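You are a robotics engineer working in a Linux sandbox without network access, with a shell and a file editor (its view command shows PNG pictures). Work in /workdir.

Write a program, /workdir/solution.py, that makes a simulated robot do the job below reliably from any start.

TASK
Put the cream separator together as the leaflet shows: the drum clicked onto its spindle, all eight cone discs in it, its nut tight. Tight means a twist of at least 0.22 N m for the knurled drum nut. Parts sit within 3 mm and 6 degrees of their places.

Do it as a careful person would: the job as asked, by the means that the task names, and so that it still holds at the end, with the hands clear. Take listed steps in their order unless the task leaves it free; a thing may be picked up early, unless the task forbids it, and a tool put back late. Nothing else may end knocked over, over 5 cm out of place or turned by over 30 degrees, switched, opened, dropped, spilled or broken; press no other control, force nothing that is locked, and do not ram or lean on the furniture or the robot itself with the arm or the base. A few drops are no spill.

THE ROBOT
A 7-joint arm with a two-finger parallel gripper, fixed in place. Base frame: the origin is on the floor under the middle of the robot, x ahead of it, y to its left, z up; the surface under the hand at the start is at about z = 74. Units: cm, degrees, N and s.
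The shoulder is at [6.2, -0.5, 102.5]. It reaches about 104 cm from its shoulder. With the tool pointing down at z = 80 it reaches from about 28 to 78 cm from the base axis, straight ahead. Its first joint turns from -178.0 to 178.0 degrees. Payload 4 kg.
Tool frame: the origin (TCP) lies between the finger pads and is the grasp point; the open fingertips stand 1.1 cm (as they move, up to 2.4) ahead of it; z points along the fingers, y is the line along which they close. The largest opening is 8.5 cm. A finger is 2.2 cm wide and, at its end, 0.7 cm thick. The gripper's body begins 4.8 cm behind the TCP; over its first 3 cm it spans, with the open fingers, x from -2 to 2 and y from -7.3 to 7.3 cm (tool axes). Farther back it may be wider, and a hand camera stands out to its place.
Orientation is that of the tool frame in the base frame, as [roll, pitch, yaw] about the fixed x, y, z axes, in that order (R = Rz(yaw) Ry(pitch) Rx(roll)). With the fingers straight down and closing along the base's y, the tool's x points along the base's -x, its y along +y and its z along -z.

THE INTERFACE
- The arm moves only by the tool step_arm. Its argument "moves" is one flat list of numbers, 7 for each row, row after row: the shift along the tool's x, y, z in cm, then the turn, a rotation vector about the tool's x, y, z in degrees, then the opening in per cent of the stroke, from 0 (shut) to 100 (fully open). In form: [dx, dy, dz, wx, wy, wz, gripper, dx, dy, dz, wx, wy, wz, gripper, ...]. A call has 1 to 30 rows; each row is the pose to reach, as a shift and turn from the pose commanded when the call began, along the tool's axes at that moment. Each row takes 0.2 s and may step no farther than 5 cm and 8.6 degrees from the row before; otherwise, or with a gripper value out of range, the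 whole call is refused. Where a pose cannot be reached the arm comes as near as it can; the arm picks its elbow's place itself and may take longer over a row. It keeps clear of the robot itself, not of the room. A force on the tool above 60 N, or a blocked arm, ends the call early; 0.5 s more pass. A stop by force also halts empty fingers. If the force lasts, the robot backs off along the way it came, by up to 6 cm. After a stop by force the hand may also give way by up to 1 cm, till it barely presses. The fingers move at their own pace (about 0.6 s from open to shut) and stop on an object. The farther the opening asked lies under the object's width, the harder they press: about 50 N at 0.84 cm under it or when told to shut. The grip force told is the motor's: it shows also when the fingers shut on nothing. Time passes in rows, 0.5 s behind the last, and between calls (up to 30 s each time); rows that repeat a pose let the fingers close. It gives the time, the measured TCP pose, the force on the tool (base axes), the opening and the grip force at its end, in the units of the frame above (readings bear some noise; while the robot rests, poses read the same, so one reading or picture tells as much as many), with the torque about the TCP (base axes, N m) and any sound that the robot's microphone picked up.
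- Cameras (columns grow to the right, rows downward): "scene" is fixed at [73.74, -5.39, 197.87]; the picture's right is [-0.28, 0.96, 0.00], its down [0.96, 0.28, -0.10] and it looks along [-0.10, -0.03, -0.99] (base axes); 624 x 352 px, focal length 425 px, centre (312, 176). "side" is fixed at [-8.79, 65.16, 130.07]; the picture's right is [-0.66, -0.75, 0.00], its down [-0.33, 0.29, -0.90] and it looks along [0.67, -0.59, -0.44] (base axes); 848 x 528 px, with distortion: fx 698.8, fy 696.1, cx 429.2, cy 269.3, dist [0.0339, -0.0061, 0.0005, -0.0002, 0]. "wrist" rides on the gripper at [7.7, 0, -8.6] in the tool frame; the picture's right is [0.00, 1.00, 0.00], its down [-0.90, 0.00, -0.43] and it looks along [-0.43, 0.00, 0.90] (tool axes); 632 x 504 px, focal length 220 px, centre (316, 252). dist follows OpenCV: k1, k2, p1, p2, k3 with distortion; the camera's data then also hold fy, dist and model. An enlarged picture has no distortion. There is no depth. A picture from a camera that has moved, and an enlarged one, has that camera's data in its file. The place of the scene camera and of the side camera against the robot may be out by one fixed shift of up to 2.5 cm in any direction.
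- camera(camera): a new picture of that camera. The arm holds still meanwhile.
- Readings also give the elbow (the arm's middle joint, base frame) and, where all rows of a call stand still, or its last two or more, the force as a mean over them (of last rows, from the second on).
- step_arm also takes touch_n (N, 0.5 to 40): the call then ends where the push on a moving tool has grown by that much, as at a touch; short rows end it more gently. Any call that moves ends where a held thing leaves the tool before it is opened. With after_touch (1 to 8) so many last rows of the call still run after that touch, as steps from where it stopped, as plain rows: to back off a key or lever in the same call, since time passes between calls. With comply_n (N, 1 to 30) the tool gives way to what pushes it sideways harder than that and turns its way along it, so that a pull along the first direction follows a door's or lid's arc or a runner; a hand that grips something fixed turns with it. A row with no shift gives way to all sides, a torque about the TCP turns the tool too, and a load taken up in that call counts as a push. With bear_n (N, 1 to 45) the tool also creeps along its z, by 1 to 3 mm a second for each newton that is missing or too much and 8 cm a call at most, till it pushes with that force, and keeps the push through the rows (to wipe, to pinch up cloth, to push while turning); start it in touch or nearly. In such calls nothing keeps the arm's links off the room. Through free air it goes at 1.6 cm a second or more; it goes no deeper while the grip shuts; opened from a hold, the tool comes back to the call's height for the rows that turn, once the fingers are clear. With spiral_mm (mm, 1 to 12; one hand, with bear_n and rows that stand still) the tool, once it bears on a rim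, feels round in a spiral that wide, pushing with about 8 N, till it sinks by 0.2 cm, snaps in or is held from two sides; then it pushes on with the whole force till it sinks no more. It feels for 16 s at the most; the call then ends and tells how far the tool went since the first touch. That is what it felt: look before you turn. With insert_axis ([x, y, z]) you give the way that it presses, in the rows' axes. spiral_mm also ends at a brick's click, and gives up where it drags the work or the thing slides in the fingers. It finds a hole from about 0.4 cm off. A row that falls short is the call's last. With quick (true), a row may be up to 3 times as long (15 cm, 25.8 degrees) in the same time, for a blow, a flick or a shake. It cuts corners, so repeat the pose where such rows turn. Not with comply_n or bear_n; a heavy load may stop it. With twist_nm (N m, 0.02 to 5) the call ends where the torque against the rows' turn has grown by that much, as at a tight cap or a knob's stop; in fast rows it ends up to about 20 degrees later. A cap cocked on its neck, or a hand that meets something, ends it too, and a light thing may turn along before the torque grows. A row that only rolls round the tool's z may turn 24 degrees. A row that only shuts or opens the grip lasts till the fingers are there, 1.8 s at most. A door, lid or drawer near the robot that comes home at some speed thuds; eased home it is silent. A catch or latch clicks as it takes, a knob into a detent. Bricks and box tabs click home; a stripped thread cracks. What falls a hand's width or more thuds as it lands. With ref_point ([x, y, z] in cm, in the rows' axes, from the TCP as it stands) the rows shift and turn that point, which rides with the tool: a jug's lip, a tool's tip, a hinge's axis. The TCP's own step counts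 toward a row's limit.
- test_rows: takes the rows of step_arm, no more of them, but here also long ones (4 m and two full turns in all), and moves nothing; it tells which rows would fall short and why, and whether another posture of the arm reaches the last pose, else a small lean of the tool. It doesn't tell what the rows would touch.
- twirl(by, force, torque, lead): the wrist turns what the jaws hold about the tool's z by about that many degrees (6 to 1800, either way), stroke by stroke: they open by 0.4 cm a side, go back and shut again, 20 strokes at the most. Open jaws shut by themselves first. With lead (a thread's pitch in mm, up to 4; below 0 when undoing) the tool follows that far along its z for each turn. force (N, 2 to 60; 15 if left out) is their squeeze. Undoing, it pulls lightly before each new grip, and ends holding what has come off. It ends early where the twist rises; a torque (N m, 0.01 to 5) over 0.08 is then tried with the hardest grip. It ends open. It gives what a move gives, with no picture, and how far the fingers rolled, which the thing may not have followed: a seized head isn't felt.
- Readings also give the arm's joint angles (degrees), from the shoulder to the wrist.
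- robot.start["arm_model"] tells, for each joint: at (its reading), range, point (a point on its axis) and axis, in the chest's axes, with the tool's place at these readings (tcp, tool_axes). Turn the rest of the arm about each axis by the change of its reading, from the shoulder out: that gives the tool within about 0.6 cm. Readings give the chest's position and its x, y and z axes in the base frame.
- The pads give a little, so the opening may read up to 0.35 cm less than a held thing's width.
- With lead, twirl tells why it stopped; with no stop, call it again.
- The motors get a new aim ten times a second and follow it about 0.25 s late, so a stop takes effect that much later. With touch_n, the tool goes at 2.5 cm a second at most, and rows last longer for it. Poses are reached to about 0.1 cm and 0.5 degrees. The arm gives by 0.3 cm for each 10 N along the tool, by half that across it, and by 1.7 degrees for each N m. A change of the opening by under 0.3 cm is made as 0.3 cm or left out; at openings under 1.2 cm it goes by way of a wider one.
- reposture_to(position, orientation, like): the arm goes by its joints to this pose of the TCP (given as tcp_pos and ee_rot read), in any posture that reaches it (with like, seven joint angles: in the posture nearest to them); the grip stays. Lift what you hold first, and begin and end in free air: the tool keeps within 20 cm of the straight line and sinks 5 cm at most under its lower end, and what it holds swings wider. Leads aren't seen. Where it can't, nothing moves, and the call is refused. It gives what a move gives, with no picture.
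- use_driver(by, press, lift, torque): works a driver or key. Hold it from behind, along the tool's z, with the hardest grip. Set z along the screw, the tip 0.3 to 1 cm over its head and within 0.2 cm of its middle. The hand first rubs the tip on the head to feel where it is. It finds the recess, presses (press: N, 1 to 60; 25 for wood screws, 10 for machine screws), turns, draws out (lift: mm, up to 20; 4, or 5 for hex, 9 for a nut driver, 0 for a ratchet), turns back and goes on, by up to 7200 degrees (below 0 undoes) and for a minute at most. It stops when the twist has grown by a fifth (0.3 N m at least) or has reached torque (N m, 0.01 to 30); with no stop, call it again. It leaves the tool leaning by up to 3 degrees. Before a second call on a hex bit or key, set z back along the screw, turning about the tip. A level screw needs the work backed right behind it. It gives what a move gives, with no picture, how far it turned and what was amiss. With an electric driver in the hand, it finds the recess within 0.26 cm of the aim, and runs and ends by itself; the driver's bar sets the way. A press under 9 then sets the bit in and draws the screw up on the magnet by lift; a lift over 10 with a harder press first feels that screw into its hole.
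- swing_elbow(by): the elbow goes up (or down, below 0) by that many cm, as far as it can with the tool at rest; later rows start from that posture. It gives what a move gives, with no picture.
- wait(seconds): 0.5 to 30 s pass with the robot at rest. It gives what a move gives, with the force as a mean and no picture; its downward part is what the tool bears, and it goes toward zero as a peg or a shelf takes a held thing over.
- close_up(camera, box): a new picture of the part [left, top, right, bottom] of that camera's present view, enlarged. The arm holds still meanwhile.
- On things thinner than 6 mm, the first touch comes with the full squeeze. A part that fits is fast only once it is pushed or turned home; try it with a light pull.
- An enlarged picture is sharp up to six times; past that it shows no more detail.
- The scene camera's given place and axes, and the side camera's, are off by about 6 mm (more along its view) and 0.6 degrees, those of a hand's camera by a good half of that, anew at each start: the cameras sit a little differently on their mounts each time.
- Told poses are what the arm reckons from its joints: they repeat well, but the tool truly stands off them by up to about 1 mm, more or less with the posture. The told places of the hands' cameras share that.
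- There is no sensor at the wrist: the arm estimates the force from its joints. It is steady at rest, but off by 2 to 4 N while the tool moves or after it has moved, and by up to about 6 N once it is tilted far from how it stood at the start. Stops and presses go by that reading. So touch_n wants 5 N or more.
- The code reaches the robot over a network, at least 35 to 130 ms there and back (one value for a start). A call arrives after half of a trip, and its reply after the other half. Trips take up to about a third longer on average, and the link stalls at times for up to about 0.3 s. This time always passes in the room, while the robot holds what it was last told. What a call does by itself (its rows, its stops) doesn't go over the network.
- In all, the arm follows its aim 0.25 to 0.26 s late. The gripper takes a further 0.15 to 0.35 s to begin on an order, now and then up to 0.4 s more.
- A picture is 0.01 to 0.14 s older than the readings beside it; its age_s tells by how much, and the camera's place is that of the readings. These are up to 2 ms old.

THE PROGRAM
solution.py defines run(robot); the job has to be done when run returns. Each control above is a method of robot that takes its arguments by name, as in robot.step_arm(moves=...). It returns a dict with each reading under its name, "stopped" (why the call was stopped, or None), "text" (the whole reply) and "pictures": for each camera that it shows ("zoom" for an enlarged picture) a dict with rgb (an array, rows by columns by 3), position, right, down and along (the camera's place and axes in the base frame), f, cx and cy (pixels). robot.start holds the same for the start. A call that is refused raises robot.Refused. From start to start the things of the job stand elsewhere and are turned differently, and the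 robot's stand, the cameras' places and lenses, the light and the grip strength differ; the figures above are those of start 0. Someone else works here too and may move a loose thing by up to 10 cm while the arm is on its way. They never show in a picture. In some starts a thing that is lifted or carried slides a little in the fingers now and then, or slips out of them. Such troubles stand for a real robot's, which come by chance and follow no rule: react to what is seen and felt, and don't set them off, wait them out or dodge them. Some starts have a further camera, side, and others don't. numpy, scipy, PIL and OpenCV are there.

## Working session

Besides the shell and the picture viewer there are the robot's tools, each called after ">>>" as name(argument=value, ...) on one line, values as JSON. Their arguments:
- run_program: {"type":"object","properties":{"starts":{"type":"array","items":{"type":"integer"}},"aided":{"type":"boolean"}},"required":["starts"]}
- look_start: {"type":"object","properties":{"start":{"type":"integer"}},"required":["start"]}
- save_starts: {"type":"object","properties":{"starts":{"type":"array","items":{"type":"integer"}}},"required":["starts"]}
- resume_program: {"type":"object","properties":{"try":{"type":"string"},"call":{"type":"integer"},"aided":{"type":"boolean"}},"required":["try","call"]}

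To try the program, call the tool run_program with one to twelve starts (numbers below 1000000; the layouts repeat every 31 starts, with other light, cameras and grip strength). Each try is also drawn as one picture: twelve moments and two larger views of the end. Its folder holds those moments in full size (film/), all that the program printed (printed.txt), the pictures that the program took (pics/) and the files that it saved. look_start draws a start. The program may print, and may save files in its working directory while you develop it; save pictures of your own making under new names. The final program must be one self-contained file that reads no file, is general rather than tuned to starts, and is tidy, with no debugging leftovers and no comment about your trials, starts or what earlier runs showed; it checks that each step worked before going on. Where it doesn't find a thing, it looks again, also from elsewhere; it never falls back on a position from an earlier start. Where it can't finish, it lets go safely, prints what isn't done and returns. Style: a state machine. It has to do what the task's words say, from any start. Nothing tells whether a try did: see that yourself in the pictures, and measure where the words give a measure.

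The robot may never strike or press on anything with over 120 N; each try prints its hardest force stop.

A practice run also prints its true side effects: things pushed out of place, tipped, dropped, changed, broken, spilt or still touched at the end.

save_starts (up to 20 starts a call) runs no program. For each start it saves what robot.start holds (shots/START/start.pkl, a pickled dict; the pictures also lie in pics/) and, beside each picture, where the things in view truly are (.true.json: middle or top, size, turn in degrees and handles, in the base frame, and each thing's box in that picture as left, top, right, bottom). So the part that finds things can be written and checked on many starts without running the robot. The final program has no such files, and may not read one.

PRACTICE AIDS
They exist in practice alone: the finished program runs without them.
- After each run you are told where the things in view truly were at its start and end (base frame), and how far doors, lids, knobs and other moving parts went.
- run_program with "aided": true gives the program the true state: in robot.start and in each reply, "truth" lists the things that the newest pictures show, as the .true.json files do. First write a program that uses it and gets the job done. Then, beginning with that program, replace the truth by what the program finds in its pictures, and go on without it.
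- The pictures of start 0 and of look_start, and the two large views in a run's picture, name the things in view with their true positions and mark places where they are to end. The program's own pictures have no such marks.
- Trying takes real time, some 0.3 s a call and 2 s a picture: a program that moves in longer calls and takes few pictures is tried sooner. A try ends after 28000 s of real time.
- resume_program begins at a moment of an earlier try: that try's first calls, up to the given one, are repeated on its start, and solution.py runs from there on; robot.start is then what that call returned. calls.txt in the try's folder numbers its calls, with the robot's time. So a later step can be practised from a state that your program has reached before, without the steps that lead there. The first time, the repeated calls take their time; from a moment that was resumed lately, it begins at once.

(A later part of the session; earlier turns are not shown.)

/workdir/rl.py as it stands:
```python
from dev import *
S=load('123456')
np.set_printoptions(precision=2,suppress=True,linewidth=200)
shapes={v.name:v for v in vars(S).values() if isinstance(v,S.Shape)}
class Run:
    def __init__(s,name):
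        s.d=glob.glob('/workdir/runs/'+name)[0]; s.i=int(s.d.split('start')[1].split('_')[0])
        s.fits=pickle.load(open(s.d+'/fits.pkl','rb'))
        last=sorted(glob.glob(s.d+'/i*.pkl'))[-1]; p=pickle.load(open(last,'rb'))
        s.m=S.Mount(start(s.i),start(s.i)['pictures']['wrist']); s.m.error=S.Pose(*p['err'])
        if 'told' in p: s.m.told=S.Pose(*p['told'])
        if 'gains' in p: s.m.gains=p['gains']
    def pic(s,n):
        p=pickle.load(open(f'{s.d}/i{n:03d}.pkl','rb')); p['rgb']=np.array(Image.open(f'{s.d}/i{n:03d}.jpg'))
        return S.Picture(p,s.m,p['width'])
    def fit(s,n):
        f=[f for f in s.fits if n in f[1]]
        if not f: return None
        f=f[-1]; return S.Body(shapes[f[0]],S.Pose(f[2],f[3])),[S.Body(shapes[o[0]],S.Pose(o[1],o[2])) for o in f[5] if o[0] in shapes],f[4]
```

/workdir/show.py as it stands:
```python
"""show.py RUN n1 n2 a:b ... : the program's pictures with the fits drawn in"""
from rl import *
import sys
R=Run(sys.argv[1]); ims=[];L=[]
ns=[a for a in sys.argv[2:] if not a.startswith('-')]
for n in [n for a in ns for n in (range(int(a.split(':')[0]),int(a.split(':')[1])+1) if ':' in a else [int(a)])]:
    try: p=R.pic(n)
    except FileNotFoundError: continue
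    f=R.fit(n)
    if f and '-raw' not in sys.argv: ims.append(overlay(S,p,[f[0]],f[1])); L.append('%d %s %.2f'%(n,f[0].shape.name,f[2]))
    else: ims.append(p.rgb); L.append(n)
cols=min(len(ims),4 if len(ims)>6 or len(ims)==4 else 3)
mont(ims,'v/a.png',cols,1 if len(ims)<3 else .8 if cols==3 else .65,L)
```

```bash
cd /workdir; cp -r src src_v22; awk '/CARRY drum nut/{f=1} f' runs/024_start35/log.txt | cut -c1-260 | grep -v "^  near" | head -230 | grep -v "step_.*e\[.*| *$" | grep -vE "^  c[0-9]+ t[0-9]+ step_[0-9]+  p" | head -130
```

```text
CARRY drum nut (c694)
DROP drum nut at [41.59 10.74 20.98]
PRINT carry: dropped on purpose
RECOVER drum nut (c697)
  c699 t1690 step_5 {'touch_n': 15} p[41.55 10.68 30.02] e[-0.02  0.03  0.02] 0.0 F[-2  0  1] w5.04/0 q[-11  12 -34  96   7  74  66] 
SURVEY drum nut (c699)
  c700 t1693 repos  p[ 48.05 -42.    41.  ] F[2 1 1] w5.04/0 q[-51  36  -1  38  -9  97  48] 
  fit milk tank i[216, 217, 218, 219, 220] sup 0.81 q0.55 n741 p[ 42.5  -50.67  -0.05] rel[ -5.96 -52.88  -0.04] moved[-0.1  -0.07 -0.05] tilt 0.2
  fit milk spout i[216, 217, 218, 219, 220] sup 0.79 q0.53 n1257 p[66.61 -7.06 -0.03] rel[18.16 -9.27 -0.02] moved[ 0.01 -0.06 -0.03] tilt 0.2
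  headed milk spout 141.0 score 0.58
  fit cream spout i[216, 217, 218, 219, 220] sup 0.88 q0.63 n828 p[ 62.55 -30.13  -0.04] rel[ 14.09 -32.35  -0.03] moved[-0.05 -0.13 -0.04] tilt 0.2
  headed cream spout 165.8 score 0.68
  fit float chamber i[216, 217, 218, 219, 220] sup 0.76 q0.44 n1158 p[ 40.45 -32.01  -0.05] rel[ -8.01 -34.22  -0.05] moved[ 0.05 -0.21 -0.05] tilt 0.4
  fit float i[216, 217, 218, 219, 220] sup 0.72 q0.45 n616 p[61.66 28.18  0.09] rel[13.21 25.97  0.1 ] moved[ 0.06 -0.02  0.09] tilt 0.1
  fit plug i[216, 217, 218, 219, 220] sup 0.78 q0.50 n383 p[49.49 20.03  0.85] rel[ 1.03 17.81  0.86] moved[-0.11  0.03  0.05] tilt 0.2
  fit drum nut i[216, 217, 218, 219, 220] sup 0.86 q0.59 n453 p[38.26 13.37  0.  ] rel[-10.2   11.15   0.01] moved[ 0.06 -0.03  0.  ] tilt 0.1
  fit cone disc i[216, 217, 218, 219, 220] sup 0.85 q0.51 n440 p[40.72 45.52  2.03] rel[-7.74 43.31  2.04] moved[ 0.12 -0.08  0.03] tilt 0.1
  fit cone disc i[216, 217, 218, 219, 220] sup 0.86 q0.46 n477 p[40.75 37.03  2.03] rel[-7.7  34.82  2.03] moved[-0.05  0.03  0.03] tilt 0.1
  fit cone disc i[216, 217, 218, 219, 220] sup 0.77 q0.46 n396 p[32.16 37.04  1.99] rel[-16.29  34.82   1.99] moved[-0.04  0.04 -0.01] tilt 0.0
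  fit cone disc i[216, 217, 218, 219, 220] sup 0.83 q0.48 n321 p[32.14 45.53  1.98] rel[-16.32  43.32   1.99] moved[-0.06 -0.07 -0.02] tilt 0.1
  mount [-0.18 -0.21 -0.34] [-0.49 -0.38 -0.48] housing [48.46  2.21 73.99] label 180 [('milk tank', [43.0, -51.0], 0), ('milk spout', [67.0, -7.0], 0), ('cream spout', [63.0, -30.0], 0), ('float chamber', [40.0, -32.0], 0), ('float', [62.0, 28.0], 0), ('plug'
CHOOSE drum nut (c710)
  fit drum nut i[221, 222] sup 0.95 q0.63 n192 p[38.28 13.34 -0.04] rel[-10.18  11.12  -0.03] moved[ 0.02 -0.03 -0.04] tilt 0.2
  fit drum nut i[221, 222] sup 0.95 q0.63 n192 p[38.28 13.34 -0.04] rel[-10.18  11.12  -0.03] moved[ 0.02 -0.03 -0.04] tilt 0.2
PLAN drum nut (c714)
  plan final=True drum nut side 255 lean 0 r0 h0.8 tilt 0>0 | [48.46  2.21 91.89] side 180 drop 0.0 rise 2.5 cost 1.6 0.5 cpu 0.2
APPROACH drum nut (c714)
  c717 t1752 step_4 {'touch_n': 12} p[38.23 13.37  8.49] e[-0.06  0.03 -0.05] 0.2 F[ 0 -1  4] w5.04/0 q[ -6  33 -40 121  34  38  18] 
  fit drum nut i[224] sup 0.97 q0.63 n96 p[38.29 13.3  -0.05] rel[-10.17  11.09  -0.04] moved[ 0.   -0.03 -0.05] tilt 0.3
  c719 t1754 step_2 {'touch_n': 12} p[38.23 13.3   5.02] e[-0.06 -0.01 -0.02] 0.2 F[0 1 3] w5.04/0 q[ -2  36 -34 123  40  32  14] 
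  fit drum nut i[224, 225] sup 0.96 q0.64 n191 p[38.3  13.31 -0.03] rel[-10.16  11.09  -0.03] moved[ 0.01  0.   -0.03] tilt 0.2
  fit drum nut i[225] sup 0.97 q0.61 n95 p[38.31 13.32 -0.01] rel[-10.15  11.11   0.  ] moved[ 0.01  0.01 -0.01] tilt 0.0
GRASP drum nut (c720)
  c722 t1757 step_6 {'touch_n': 9} p[38.33 13.28  2.48] e[ 0.03 -0.03 -0.06] 0.2 F[ 0 -1  3] w5.04/0 q[  1  39 -30 124  44  27  10] 
  fit drum nut i[226] sup 0.99 q0.61 n75 p[38.34 13.3   6.05] rel[-10.11  11.08   6.06] moved[ 0.07 -0.    0.01] tilt 0.5
  held [ 0.    0.06 -0.03] 0.6
CARRY drum nut (c727)
SET drum nut (c728)
  fit drum nut i[227] sup 0.97 q0.59 n75 p[48.45  2.3  20.39] rel[-0.01  0.09 20.4 ] moved[-0.01  0.07 -0.02] tilt 0.5
  c733 t1775 step_14 {'touch_n': 6.5} p[48.45  2.23 20.45] e[0.03 0.03 0.06] 0.3 F[0 0 5] w3.76/42 q[-19  24 -30  99  14  59 -16] 
  held [-0.01 -0.01 -0.01] 0.9
FASTEN drum nut (c733)
STOP None [0.26, -0.43, 0.12]
  c734 t1843 twirl {'by': 1800, 'force': 20, 'torque': 0.35, 'lead': 1.75} p[48.33  2.33 20.52] F[-3  0  4] w5.68/0 q[  53   46   88  102  -47   79 -175] mean force: [-2.54, -0.2, 3.66] | fingers rolled: 940.0 | strokes: 6
STOP None [0.38, -0.24, 0.06]
  c735 t1904 twirl {'by': 1800, 'force': 20, 'torque': 0.35, 'lead': 1.75} p[48.32  2.21 20.57] F[-2 -2  2] w5.68/0 q[  53   46   87  102  -47   79 -176] mean force: [-2.02, -1.57, 2.04] | fingers rolled: 720.0 | strokes: 5
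STOP None [0.2, -0.35, 0.15]
  c736 t1966 twirl {'by': 1800, 'force': 20, 'torque': 0.35, 'lead': 1.75} p[48.33  2.13 20.66] F[-3  0  2] w5.68/0 q[  53   46   87  102  -46   79 -176] mean force: [-2.73, 0.3, 2.21] | fingers rolled: 720.0 | strokes: 5
STOP None [0.05, -0.04, 0.08]
  c737 t2027 twirl {'by': 1800, 'force': 20, 'torque': 0.35, 'lead': 1.75} p[48.41  2.23 20.65] F[-1  0  2] w5.68/0 q[  53   46   88  101  -47   80 -175] mean force: [-0.71, 0.34, 2.17] | fingers rolled: 720.0 | strokes: 5
STOP None [0.12, -0.29, 0.06]
  c738 t2088 twirl {'by': 1800, 'force': 20, 'torque': 0.35, 'lead': 1.75} p[48.34  2.23 20.71] F[-3  1  0] w5.68/0 q[  53   46   88  102  -47   79 -175] mean force: [-3.01, 0.67, 0.62] | fingers rolled: 720.0 | strokes: 5
PRINT fasten: the drum nut did not get fast
RECOVER drum nut (c740)
  c742 t2095 step_4 {'touch_n': 15} p[48.27  2.27 29.96] e[-0.03  0.05 -0.04] 0.1 F[-1 -2  1] w4.97/0 q[  54   46  101   91  -45   96 -175] 
SURVEY drum nut (c742)
  c743 t2095 step_1 {'touch_n': 15} p[48.27  2.27 29.94] e[ 0.    0.   -0.06] 0.0 F[-1 -2  1] w4.97/0 q[  54   46  101   91  -45   96 -175] 
  c744 t2108 repos  p[ 43.01 -42.04  42.97] F[0 2 2] w4.97/0 q[-54  31   2  44 -12  98  53] 
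  fit milk tank i[228, 229, 230, 231, 232, 233] sup 0.83 q0.55 n912 p[ 42.47 -50.61  -0.08] rel[ -5.99 -52.82  -0.07] moved[ 0.07 -0.01 -0.08] tilt 0.2
  fit milk spout i[228, 229, 230, 231, 232, 233] sup 0.85 q0.56 n1605 p[66.59 -7.01 -0.04] rel[18.13 -9.23 -0.04] moved[-0.01 -0.01 -0.04] tilt 0.3
  headed milk spout 141.0 score 0.58
  fit cream spout i[228, 229, 230, 231, 232, 233] sup 0.92 q0.64 n978 p[ 62.53 -30.1   -0.08] rel[ 14.07 -32.31  -0.07] moved[ 0.13 -0.1  -0.08] tilt 0.1
  headed cream spout 165.8 score 0.71
  fit float chamber i[228, 229, 230, 231, 232, 233] sup 0.74 q0.43 n1398 p[ 40.44 -31.94  -0.05] rel[ -8.02 -34.15  -0.04] moved[ 0.04 -0.14 -0.05] tilt 0.2
  fit float i[228, 229, 230, 231, 232, 233] sup 0.72 q0.46 n721 p[61.69 28.19  0.09] rel[13.23 25.98  0.1 ] moved[-0.11 -0.01  0.09] tilt 0.2
  fit plug i[228, 229, 230, 231, 232, 233] sup 0.77 q0.50 n466 p[49.47 20.11  0.87] rel[ 1.01 17.9   0.87] moved[-0.13 -0.09  0.07] tilt 0.3
  fit cone disc i[228, 229, 230, 231, 232, 233] sup 0.83 q0.50 n581 p[32.19 37.04  2.  ] rel[-16.27  34.82   2.  ] moved[-0.01  0.04 -0.  ] tilt 0.1
  fit cone disc i[228, 229, 230, 231, 232, 233] sup 0.85 q0.53 n587 p[40.64 45.53  2.05] rel[-7.81 43.32  2.06] moved[ 0.04 -0.07  0.05] tilt 0.2
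  fit cone disc i[228, 229, 230, 231, 232, 233] sup 0.90 q0.49 n586 p[40.68 37.04  2.07] rel[-7.77 34.82  2.07] moved[-0.12  0.04  0.07] tilt 0.1
  fit cone disc i[228, 229, 230, 231, 232, 233] sup 0.79 q0.51 n546 p[32.13 45.56  1.99] rel[-16.33  43.34   2.  ] moved[-0.07 -0.04 -0.01] tilt 0.1
  fit near 2s drum nut i[228, 229, 230] sup 0.73 q0.50 n181 p[ 62.67 -64.44   2.07] rel[ 14.21 -66.66   2.08] moved[-4.19 -1.79  2.07] tilt 65.9
  mount [-0.18 -0.21 -0.34] [-0.49 -0.38 -0.48] housing [48.46  2.21 73.99] label 180 [('milk tank', [42.0, -51.0], 0), ('milk spout', [67.0, -7.0], 0), ('cream spout', [63.0, -30.0], 0), ('float chamber', [40.0, -32.0], 0), ('float', [62.0, 28.0], 0), ('plug'
CHOOSE drum nut (c756)
  fit drum nut i[234, 235] sup 0.56 q0.38 n181 p[ 62.81 -64.5    1.89] rel[ 14.35 -66.72   1.9 ] moved[ 0.14 -0.06 -0.19] tilt 68.5
  fit near 1s drum nut i[234, 235] sup 0.52 q0.36 n181 p[ 64.62 -65.18   2.33] rel[ 16.17 -67.39   2.34] moved[ 1.95 -0.15 -0.01] tilt 83.7
  fit drum nut i[234, 235] sup 0.56 q0.38 n181 p[ 62.81 -64.5    1.89] rel[ 14.35 -66.72   1.9 ] moved[ 0.14 -0.06 -0.19] tilt 68.5
PLAN drum nut (c761)
  plan final=False drum nut side 210 lean 90 r0 h0.6 tilt 68>35 | [ 52.3  -15.83  75.09] side 210 drop 0.0 rise 4.0 cost 6.8 10.2 cpu 1.2
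APPROACH drum nut (c761)
  c764 t2176 step_3 {'touch_n': 12} p[ 61.93 -64.46   9.65] e[0.07 0.04 0.  ] 0.3 F[-2 -2  2] w5.04/0 q[-62  69 -30  43  19  37 -36] 
  fit drum nut i[237] sup 0.46 q0.19 n74 p[ 63.02 -64.64   1.91] rel[ 14.56 -66.85   1.91] moved[ 0.21 -0.13  0.02] tilt 68.3
PRINT approach: the drum nut is not where it should be
RECOVER drum nut (c765)
  c767 t2187 step_14 {'touch_n': 15} p[ 60.94 -63.02  29.93] e[ 0.07 -0.   -0.07] 0.0 F[-2  0  1] w5.04/0 q[-60  58 -31  28  17  62 -36] 
SURVEY drum nut (c767)
  c768 t2188 step_1 {'touch_n': 15} p[ 60.93 -63.02  29.92] e[ 0.02 -0.04 -0.08] 0.0 F[-2  0  1] w5.04/0 q[-60  58 -31  28  17  62 -36] 
  c769 t2193 repos  p[ 44.97 -42.07  43.95] F[-1 -1  2] w5.04/0 q[-54  34  -2  37 -10 101  50] 
  fit milk tank i[238, 239, 240, 241, 242] sup 0.79 q0.53 n815 p[ 42.42 -50.62  -0.11] rel[ -6.03 -52.83  -0.11] moved[ 0.02 -0.02 -0.11] tilt 0.3
  fit milk spout i[238, 239, 240, 241, 242] sup 0.83 q0.54 n1321 p[66.58 -7.03 -0.03] rel[18.12 -9.25 -0.02] moved[-0.02 -0.03 -0.03] tilt 0.2
  headed milk spout 141.0 score 0.59
  fit cream spout i[238, 239, 240, 241, 242] sup 0.89 q0.60 n862 p[ 62.5  -30.1   -0.02] rel[ 14.04 -32.31  -0.02] moved[-0.1  -0.1  -0.02] tilt 0.3
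  headed cream spout 165.8 score 0.70
  fit float chamber i[238, 239, 240, 241, 242] sup 0.75 q0.43 n1182 p[ 40.41 -31.92   0.02] rel[ -8.05 -34.14   0.03] moved[ 0.01 -0.12  0.02] tilt 0.4
  fit float i[238, 239, 240, 241, 242] sup 0.78 q0.48 n637 p[61.66 28.19  0.09] rel[13.2  25.98  0.09] moved[-0.14 -0.01  0.09] tilt 0.1
  fit plug i[238, 239, 240, 241, 242] sup 0.80 q0.52 n378 p[49.47 20.11  0.87] rel[ 1.02 17.89  0.88] moved[-0.13 -0.09  0.07] tilt 0.1
  fit cone disc i[238, 239, 240, 241, 242] sup 0.89 q0.57 n439 p[40.67 45.53  2.  ] rel[-7.78 43.32  2.01] moved[ 0.07 -0.07  0.  ] tilt 0.1
  fit cone disc i[238, 239, 240, 241, 242] sup 0.87 q0.51 n540 p[40.7  37.04  2.02] rel[-7.76 34.82  2.03] moved[-0.1   0.04  0.02] tilt 0.1
  fit cone disc i[238, 239, 240, 241, 242] sup 0.80 q0.45 n535 p[32.16 37.04  2.04] rel[-16.3   34.83   2.05] moved[-0.04  0.04  0.04] tilt 0.0
  fit cone disc i[238, 239, 240, 241, 242] sup 0.85 q0.53 n373 p[32.16 45.53  2.  ] rel[-16.3   43.32   2.01] moved[-0.04 -0.07  0.  ] tilt 0.1
  nothing near [ 28.19 -27.37  74.  ]
  nothing near [28.23 -6.4  74.  ]
  nothing near [ 28.52 -48.36  74.  ]
  mount [-0.18 -0.21 -0.34] [-0.49 -0.38 -0.48] housing [48.46  2.21 73.99] label 180 [('milk tank', [42.0, -51.0], 0), ('milk spout', [67.0, -7.0], 0), ('cream spout', [62.0, -30.0], 0), ('float chamber', [40.0, -32.0], 0), ('float', [62.0, 28.0], 0), ('plug'
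CHOOSE drum nut (c779)
SEARCH drum nut (c779)
  fit near 6s drum nut i[243, 244] sup 0.77 q0.47 n178 p[48.49  2.23 18.06] rel[ 0.03  0.01 18.06] moved[0.03 0.01 0.16] tilt 1.9
  fit drum nut i[245, 246] sup 1.00 q0.68 n178 p[48.46  2.18 17.94] rel[ 0.   -0.03 17.95] moved[-0.03 -0.04 -0.12] tilt 1.2
  fit drum nut i[245, 246] sup 1.00 q0.68 n178 p[48.46  2.18 17.94] rel[ 0.   -0.03 17.95] moved[-0.03 -0.04 -0.12] tilt 1.2
JUDGE drum nut (c787)
PRINT check: the drum nut does not sit right
PLAN drum nut (c787)
  plan final=True drum nut side 180 lean 0 r0 h0.8 tilt 1>0 | [48.46  2.21 91.89] side 180 drop 0.0 rise 2.5 cost 0.5 0.5 cpu 0.2
APPROACH drum nut (c787)
  c790 t2263 step_1 {'touch_n': 12} p[48.5   2.22 26.49] e[-0.01  0.03  0.01] 0.2 F[-1  2  3] w4.97/0 q[-11  20 -20  90   7  72 -10] 
  fit drum nut i[248] sup 1.00 q0.71 n87 p[48.44  2.18 17.87] rel[-0.02 -0.04 17.88] moved[-0.02 -0.01 -0.07] tilt 0.3
  c792 t2265 step_2 {'touch_n': 12} p[48.45  2.19 22.84] e[-0.    0.01 -0.07] 0.3 F[0 0 3] w4.97/0 q[-11  22 -20  95   8  66 -11] 
  fit drum nut i[248, 249] sup 1.00 q0.73 n174 p[48.45  2.18 17.88] rel[-0.01 -0.03 17.89] moved[0.01 0.   0.01] tilt 0.1
  fit drum nut i[249] sup 1.00 q0.68 n87 p[48.45  2.18 17.88] rel[-0.   -0.03 17.89] moved[0. 0. 0.] tilt 0.1
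GRASP drum nut (c793)
  c795 t2268 step_6 {'touch_n': 9} p[48.39  2.2  20.37] e[-0.07  0.01 -0.06] 0.2 F[-1  2  2] w4.97/0 q[-11  24 -19  98   8  61 -11] 
  held [0.02 0.   0.08] 1.0
FASTEN drum nut (c797)
STOP None [-0.02, -0.16, -0.04]
  c798 t2338 twirl {'by': 1800, 'force': 20, 'torque': 0.35, 'lead': 1.75} p[48.36  2.32 20.58] F[-1  1  3] w5.72/0 q[  51   47   88  100  -47   83 -175] mean force: [-1.06, 0.58, 3.17] | fingers rolled: 940.0 | strokes: 6
STOP None [-0.17, -0.19, 0.12]
  c799 t2400 twirl {'by': 1800, 'force': 20, 'torque': 0.35, 'lead': 1.75} p[48.5   2.21 20.74] F[-1  1  1] w5.68/0 q[  51   48   88   99  -47   83 -175] mean force: [-0.69, 0.85, 1.4] | fingers rolled: 720.0 | strokes: 5
STOP None [0.26, -0.39, -0.04]
  c800 t2462 twirl {'by': 1800, 'force': 20, 'torque': 0.35, 'lead': 1.75} p[48.41  2.29 20.8 ] F[-2 -1  2] w5.68/0 q[  51   47   88  100  -47   83 -175] mean force: [-2.0, -0.62, 2.18] | fingers rolled: 720.0 | strokes: 5
STOP None [0.12, -0.12, 0.02]
  c801 t2525 twirl {'by': 1800, 'force': 20, 'torque': 0.35, 'lead': 1.75} p[48.44  2.34 21.02] F[-1  0  2] w5.68/0 q[  51   47   88   99  -47   84 -175] mean force: [-0.92, -0.15, 2.1] | fingers rolled: 720.0 | strokes: 5
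```

```bash
cd /workdir; for r in runs/023_start*; do echo $r; awk '/^SET drum nut/{f=1} /^RELEASE drum nut/{f=0} f' $r/log.txt | cut -c1-230 | tail -6; done; awk '/^SET drum nut/{f=1} /^FASTEN drum nut/{f=0} f' runs/024_start35/log.txt | cut -c1-230; grep -n "drum base" runs/024_start35/log.txt | cut -c1-200 | tail -30
```

```text
runs/023_start27
  held [-0.01 -0.06 -0.16] 0.4
FASTEN drum nut (c335)
STOP None [0.09, -0.04, 0.11]
  c336 t711 twirl {'by': 1800, 'force': 20, 'torque': 0.35, 'lead': 1.75} p[53.35  2.21 20.59] F[-1  0  0] w5.71/0 q[  40   37   62   91  -33   71 -176] mean force: [-1.08, -0.42, 0.29] | fingers rolled: 930.0 | strokes: 6
STOP the twist at the wrist rose to the torque asked for [0.03, 0.14, 0.04]
  c337 t779 twirl {'by': 1800, 'force': 20, 'torque': 0.35, 'lead': 1.75} p[53.38  2.2  20.21] F[-1 -1 -1] w5.67/0 q[  31   32   44   91  -23   66 -126] mean force: [-0.79, -0.77, -0.65] | fingers rolled: 682.0 | strokes: 6 | stop
runs/023_start28
STOP None [0.08, 0.13, -0.06]
  c389 t864 twirl {'by': 1800, 'force': 20, 'torque': 0.35, 'lead': 1.75} p[53.37  2.21 20.87] F[0 0 0] w5.75/0 q[  38   37   59   90  -33   73 -176] mean force: [0.38, 0.21, -0.22] | fingers rolled: 930.0 | strokes: 6
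STOP None [0.07, 0.09, -0.04]
  c390 t924 twirl {'by': 1800, 'force': 20, 'torque': 0.35, 'lead': 1.75} p[53.39  2.23 20.6 ] F[ 1 -1  0] w5.75/0 q[  39   37   60   91  -33   72 -175] mean force: [0.82, -0.63, 0.18] | fingers rolled: 720.0 | strokes: 5
STOP the twist at the wrist rose to the torque asked for [0.17, -0.06, -0.08]
  c391 t948 twirl {'by': 1800, 'force': 20, 'torque': 0.35, 'lead': 1.75} p[53.41  2.19 20.63] F[ 0 -1  0] w5.75/0 q[ 14  28  18  90  -9  64 -34] mean force: [0.25, -1.01, -0.13] | fingers rolled: 1.0 | strokes: 2 | stopped: the t
runs/023_start29
STOP None [-0.05, 0.01, -0.05]
  c364 t741 twirl {'by': 1800, 'force': 20, 'torque': 0.35, 'lead': 1.75} p[48.4  -7.79 20.81] F[0 1 1] w5.69/0 q[  36   40   77   99  -40   74 -175] mean force: [-0.15, 0.66, 0.56] | fingers rolled: 930.0 | strokes: 6
STOP None [-0.55, 0.02, 0.2]
  c365 t802 twirl {'by': 1800, 'force': 20, 'torque': 0.35, 'lead': 1.75} p[48.43 -7.86 20.54] F[ 2  3 -2] w5.69/0 q[  35   39   76  100  -40   73 -175] mean force: [1.62, 3.26, -1.36] | fingers rolled: 720.0 | strokes: 5
STOP the twist at the wrist rose to the torque asked for [-0.12, 0.38, -0.08]
  c366 t823 twirl {'by': 1800, 'force': 20, 'torque': 0.35, 'lead': 1.75} p[48.41 -7.82 20.61] F[ 3  1 -2] w5.69/0 q[ 10  24  29  99 -12  61 -29] mean force: [3.06, 1.36, -1.84] | fingers rolled: 1.0 | strokes: 2 | stopped: the tw
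runs/023_start30
STOP None [-0.04, 0.32, 0.07]
  c417 t878 twirl {'by': 1800, 'force': 20, 'torque': 0.35, 'lead': 1.75} p[58.41 12.15 20.99] F[ 2  0 -2] w5.81/0 q[  36   39   43   76  -27   74 -176] mean force: [1.61, -0.02, -1.48] | fingers rolled: 910.0 | strokes: 6
STOP None [-0.19, 0.32, -0.05]
  c418 t939 twirl {'by': 1800, 'force': 20, 'torque': 0.35, 'lead': 1.75} p[58.42 12.15 20.81] F[ 2  2 -1] w5.76/0 q[  37   40   45   77  -29   74 -175] mean force: [2.08, 1.7, -1.32] | fingers rolled: 720.0 | strokes: 5
STOP the twist at the wrist rose to the torque asked for [0.13, -0.02, 0.03]
  c419 t963 twirl {'by': 1800, 'force': 20, 'torque': 0.35, 'lead': 1.75} p[58.4  12.17 20.85] F[ 0 -2 -1] w5.81/0 q[ 19  35  11  76  -7  69 -51] mean force: [-0.13, -1.37, -1.32] | fingers rolled: 32.0 | strokes: 2 | stopped: the
runs/023_start41
STOP None [0.41, 0.25, 0.08]
  c350 t694 twirl {'by': 1800, 'force': 20, 'torque': 0.35, 'lead': 1.75} p[63.37  7.11 20.6 ] F[ 2 -2  3] w5.76/0 q[  24   44   36   65  -25   79 -160] mean force: [1.98, -2.17, 2.48] | fingers rolled: 900.0 | strokes: 6
STOP None [0.25, 0.22, 0.09]
  c351 t754 twirl {'by': 1800, 'force': 20, 'torque': 0.35, 'lead': 1.75} p[63.37  7.18 20.31] F[ 1 -1  2] w5.71/0 q[  25   44   38   66  -26   78 -160] mean force: [0.81, -1.55, 1.46] | fingers rolled: 720.0 | strokes: 5
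STOP the twist at the wrist rose to the torque asked for [0.25, 0.15, 0.25]
  c352 t778 twirl {'by': 1800, 'force': 20, 'torque': 0.35, 'lead': 1.75} p[63.41  7.14 20.33] F[ 1 -1  2] w5.68/0 q[  2  42 -10  64   7  76  25] mean force: [0.63, -1.09, 2.2] | fingers rolled: 31.0 | strokes: 2 | stopped: the tw
runs/023_start44
STOP None [0.14, 0.31, -0.06]
  c347 t716 twirl {'by': 1800, 'force': 20, 'torque': 0.35, 'lead': 1.75} p[53.32 -7.74 20.76] F[3 0 1] w5.68/0 q[  32   45   75   90  -44   80 -175] mean force: [2.85, 0.65, 0.7] | fingers rolled: 930.0 | strokes: 6
STOP None [-0.14, 0.19, 0.03]
  c348 t776 twirl {'by': 1800, 'force': 20, 'torque': 0.35, 'lead': 1.75} p[53.35 -7.8  20.45] F[ 2  1 -2] w5.68/0 q[  25   37   58   90  -33   72 -174] mean force: [1.73, 1.18, -1.33] | fingers rolled: 710.0 | strokes: 5
STOP the twist at the wrist rose to the torque asked for [-0.12, 0.32, 0.03]
  c349 t798 twirl {'by': 1800, 'force': 20, 'torque': 0.35, 'lead': 1.75} p[53.37 -7.79 20.49] F[2 1 0] w5.68/0 q[  1  29  16  89  -9  64 -31] mean force: [1.9, 1.43, 0.35] | fingers rolled: 11.0 | strokes: 2 | stopped: the twist 
SET drum nut (c728)
  fit drum nut i[227] sup 0.97 q0.59 n75 p[48.45  2.3  20.39] rel[-0.01  0.09 20.4 ] moved[-0.01  0.07 -0.02] tilt 0.5
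  c731 t1770 step_1  p[48.41  2.13 22.26] e[-0.01 -0.07  0.03] 0.2 F[-1  0  1] w3.76/43 q[-19  23 -31  98  13  62 -16] 
  c732 t1771 step_1  p[48.45  2.2  22.19] e[ 0.02 -0.04 -0.02] 0.2 F[-1 -1  1] w3.76/42 q[-20  23 -31  97  13  62 -15] 
  c733 t1775 step_14 {'touch_n': 6.5} p[48.45  2.23 20.45] e[0.03 0.03 0.06] 0.3 F[0 0 5] w3.76/42 q[-19  24 -30  99  14  59 -16] 
  held [-0.01 -0.01 -0.01] 0.9
208:APPROACH drum base (c113)
212:  near drum base i41 0.48
214:  fit drum base i[42] sup 0.89 q0.61 n325 p[ 41.92 -10.45   4.28] rel[ -6.54 -12.66   4.29] moved[-0.01  0.03  0.2 ] tilt 106.8
216:  fit drum base i[42, 43] sup 0.94 q0.54 n561 p[ 41.94 -10.47   4.25] rel[ -6.51 -12.68   4.26] moved[ 0.01 -0.01  0.17] tilt 107.1
217:  fit drum base i[43] sup 0.80 q0.44 n240 p[ 41.96 -10.47   4.14] rel[ -6.5  -12.69   4.15] moved[-0.    0.01  0.06] tilt 106.6
218:GRASP drum base (c120)
224:  fit drum base i[44] sup 0.98 q0.68 n97 p[ 41.82 -10.43  10.03] rel[ -6.64 -12.64  10.04] moved[-0.13  0.03  0.05] tilt 106.2
226:CARRY drum base (c127)
229:SET drum base (c129)
230:  fit drum base i[45] sup 1.00 q0.67 n96 p[ 52.13 -15.7    4.07] rel[  3.67 -17.91   4.08] moved[0.15 0.25 0.11] tilt 1.4
234:RELEASE drum base (c133)
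237:CHECK drum base (c135)
238:  fit drum base i[46] sup 1.00 q0.73 n203 p[ 52.04 -16.01   0.17] rel[  3.58 -18.22   0.18] moved[ 0.04 -0.01  0.17] tilt 0.2
239:PLAN drum base (c136)
240:  plan final=True drum base side 165 lean 0 r0 h8.5 tilt 0>0 | [48.46  2.21 80.29] side 180 drop 0.0 rise 5.5 cost 0.3 0.3 cpu 0.2
241:APPROACH drum base (c136)
247:  near drum base i47 0.70
249:  fit drum base i[48] sup 0.99 q0.69 n339 p[ 52.13 -15.95   0.18] rel[  3.67 -18.16   0.18] moved[0.11 0.06 0.18] tilt 0.3
251:  fit drum base i[48, 49] sup 0.97 q0.67 n680 p[ 52.12 -15.95   0.11] rel[  3.66 -18.16   0.12] moved[-0.03  0.02  0.11] tilt 0.4
252:  fit drum base i[49] sup 0.97 q0.67 n342 p[ 52.13 -15.96   0.03] rel[  3.67 -18.17   0.04] moved[-0.03  0.01  0.03] tilt 0.1
253:GRASP drum base (c143)
259:  fit drum base i[50] sup 0.99 q0.66 n233 p[ 52.11 -15.92   6.09] rel[  3.65 -18.14   6.09] moved[-0.07  0.    0.09] tilt 0.5
261:CARRY drum base (c150)
263:SET drum base (c151)
264:  fit drum base i[51] sup 0.97 q0.64 n233 p[48.55  2.19 11.78] rel[ 0.09 -0.02 11.79] moved[ 0.04 -0.   -0.  ] tilt 0.1
270:FASTEN drum base (c157)
273:RELEASE drum base (c159)
278:CHECK drum base (c163)
279:  fit drum base i[52] sup 0.99 q0.67 n341 p[48.56  2.21  6.42] rel[ 0.1  -0.    6.43] moved[ 0.1  -0.    0.13] tilt 0.2
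280:JUDGE drum base (c164)
```

```bash
cd /workdir; sed -n 262,282p runs/024_start35/log.txt | cut -c1-250;  for r in runs/02[23]_start*; do echo $r; awk '/^SET drum nut/{f=1} /^FASTEN drum nut/{f=0} f' $r/log.txt | cut -c1-230 | grep -E "touch_n|held" | tail -2; done; ls runs/024_start35 | grep -v "^i[0-9]" | head -60
```

```text
  c151 t397 step_14  p[48.52  2.2  21.15] e[ 0.07  0.04 -0.06] 0.2 F[ 0 -1  2] w1.60/40 q[ 0 21 -3 99  1 60 -4] 
SET drum base (c151)
  fit drum base i[51] sup 0.97 q0.64 n233 p[48.55  2.19 11.78] rel[ 0.09 -0.02 11.79] moved[ 0.04 -0.   -0.  ] tilt 0.1
  c154 t400 step_1  p[48.36  2.18 20.46] e[-0.07 -0.01 -0.05] 0.2 F[1 1 2] w1.60/40 q[  0  21  -3 100   1  58  -4] 
  c155 t400 step_1  p[48.52  2.25 20.56] e[0.06 0.06 0.02] 0.2 F[0 0 1] w1.60/40 q[  0  21  -3 100   1  58  -4] 
  c156 t401 step_1  p[48.39  2.19 20.48] e[-0.01  0.03 -0.02] 0.2 F[-1 -1  0] w1.60/41 q[  0  21  -3 100   1  58  -4] 
  c157 t407 step_22 {'touch_n': 6.5} p[48.46  2.17 15.91] e[ 0.03 -0.02  0.23] 0.2 F[ 1 -1  1] w1.60/40 q[  1  25  -3 104   2  50  -4] stopped in row 22: the force on the tool changed by as much as was asked; the commanded pose now lies on the row's 
  held [-0.05 -0.   -0.05] 0.5
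FASTEN drum base (c157)
  c158 t408 step_5 {'bear_n': 25, 'insert_axis': [-0.010471784116245792, -1.224572472504487e-16, 0.999945169365512]} p[48.62  2.18 15.85] e[ 0.16  0.01 -0.06] 0.3 F[-2 -1 24] w1.56/41 q[  1  25  -3 104   2  50  -4] mean force: [-1.83, -1.1, 19.68]
  c159 t410 step_5 {'bear_n': 45, 'insert_axis': [-0.01204248063866377, 0.0005235488935752617, 0.9999273496392741]} p[48.78  2.15 14.12] e[ 0.27 -0.02 -1.77] 0.6 F[-2 -2 23] w1.56/41 q[  1  27  -3 105   2  47  -4] mean force: [-3.3, -1.82, 27.37] | h
RELEASE drum base (c159)
  c160 t412 step_2  p[48.78  2.16 14.03] e[ 0.    0.01 -0.09] 0.1 F[-2 -2  2] w2.79/0 q[  1  27  -3 106   2  47  -4] mean force: [-1.56, -2.17, 1.69]
  c161 t414 step_5  p[48.48  2.13 19.95] e[-0.3  -0.02 -1.31] 0.5 F[-2  0  0] w2.79/0 q[  0  22  -3 100   1  57  -4] 
  c162 t414 step_1  p[48.49  2.14 19.92] e[ 0.01  0.01 -0.03] 0.1 F[-2  0  0] w2.79/0 q[  0  22  -3 100   1  57  -4] mean force: [-2.11, -0.5, -0.14]
  c163 t415 step_1  p[48.84  2.2  21.27] e[0.06 0.05 0.01] 0.1 F[-1  1  2] w2.79/0 q[ 0 21 -3 99  1 59 -4] 
CHECK drum base (c163)
  fit drum base i[52] sup 0.99 q0.67 n341 p[48.56  2.21  6.42] rel[ 0.1  -0.    6.43] moved[ 0.1  -0.    0.13] tilt 0.2
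JUDGE drum base (c164)
CHOOSE rubber ring (c164)
PLAN rubber ring (c164)
runs/022_start10
runs/022_start11
runs/022_start7
runs/022_start9
runs/023_start27
  c335 t646 step_15 {'touch_n': 6.5} p[53.42  2.18 21.16] e[-0.03  0.03  0.79] 0.2 F[0 1 0] w3.84/41 q[ 2 27 -1 89  0 63  4] stopped in row 13: the force on the tool changed by as much as was asked; the commanded pose now lies on 
  held [-0.01 -0.06 -0.16] 0.4
runs/023_start28
  c388 t798 step_15 {'touch_n': 6.5} p[53.47  2.21 21.21] e[ 0.01 -0.03  0.75] 0.1 F[ 0 -1  0] w3.84/47 q[-10  29 -19  88  10  64  -3] stopped in row 13: the force on the tool changed by as much as was asked; the commanded pose no
  held [ 0.   -0.03  0.04] 0.2
runs/023_start29
  c363 t676 step_14 {'touch_n': 6.5} p[48.37 -7.8  21.18] e[0.02 0.03 0.75] 0.4 F[ 1  2 -1] w3.74/39 q[ 13  23  33  99 -15  62  10] stopped in row 12: the force on the tool changed by as much as was asked; the commanded pose now l
  held [ 0.05 -0.06 -0.03] 0.2
runs/023_start30
  c416 t814 step_14 {'touch_n': 6.5} p[58.45 12.18 21.23] e[-0.01 -0.02  0.76] 0.2 F[ 1 -1  0] w3.85/37 q[  4  36 -17  75  11  70 -15] stopped in row 12: the force on the tool changed by as much as was asked; the commanded pose no
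  held [ 0.03 -0.06 -0.03] 0.3
runs/023_start41
  c349 t629 step_15 {'touch_n': 6.5} p[63.35  7.17 21.08] e[-0.04 -0.06  0.74] 0.3 F[ 0 -2  2] w3.84/39 q[  2  41 -10  64   7  75  -2] stopped in row 14: the force on the tool changed by as much as was asked; the commanded pose no
  held [-0.04 -0.03 -0.01] 0.4
runs/023_start44
  c346 t650 step_15 {'touch_n': 6.5} p[53.39 -7.8  21.2 ] e[-0.01 -0.04  0.8 ] 0.4 F[ 1  2 -1] w3.76/35 q[-8 28  3 88 -1 64 -2] stopped in row 12: the force on the tool changed by as much as was asked; the commanded pose now lies 
  held [-0.04  0.04  0.03] 0.3
calls.txt
film
film.png
fits.pkl
log.txt
pics
printed.txt
scene_c024.pkl
scene_c028.pkl
scene_c051.pkl
scene_c080.pkl
scene_c084.pkl
scene_c109.pkl
scene_c113.pkl
scene_c136.pkl
scene_c164.pkl
scene_c193.pkl
scene_c201.pkl
scene_c225.pkl
scene_c256.pkl
scene_c260.pkl
scene_c288.pkl
scene_c310.pkl
scene_c339.pkl
scene_c343.pkl
scene_c369.pkl
scene_c373.pkl
scene_c396.pkl
scene_c425.pkl
scene_c429.pkl
scene_c455.pkl
scene_c484.pkl
scene_c488.pkl
scene_c511.pkl
scene_c545.pkl
scene_c549.pkl
scene_c576.pkl
scene_c597.pkl
scene_c601.pkl
scene_c623.pkl
scene_c653.pkl
scene_c658.pkl
scene_c680.pkl
scene_c710.pkl
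scene_c714.pkl
scene_c756.pkl
scene_c761.pkl
scene_c779.pkl
scene_c787.pkl
scene_c819.pkl
scene_c824.pkl
scene_c837.pkl
solution.py
```

```bash
cd /workdir; python3 show.py '024_start35' 227 245 246 248 249 -raw
```

```text
(no output)
```

View /workdir/v/a.png

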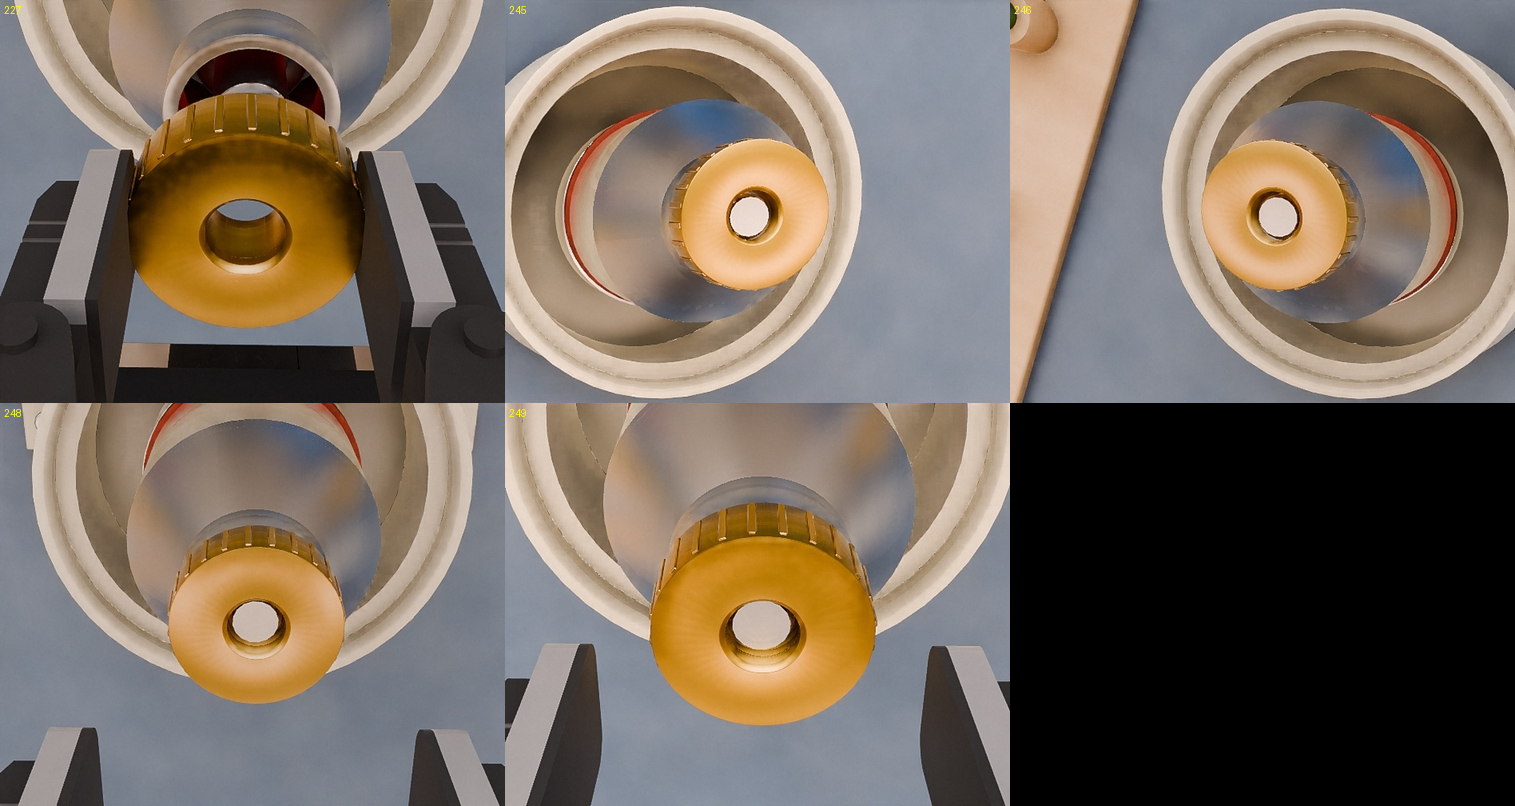

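```bash
cd /workdir; python3 show.py '024_start35' 213 214 215 224 225 226 -raw
```

```text
(no output)
```

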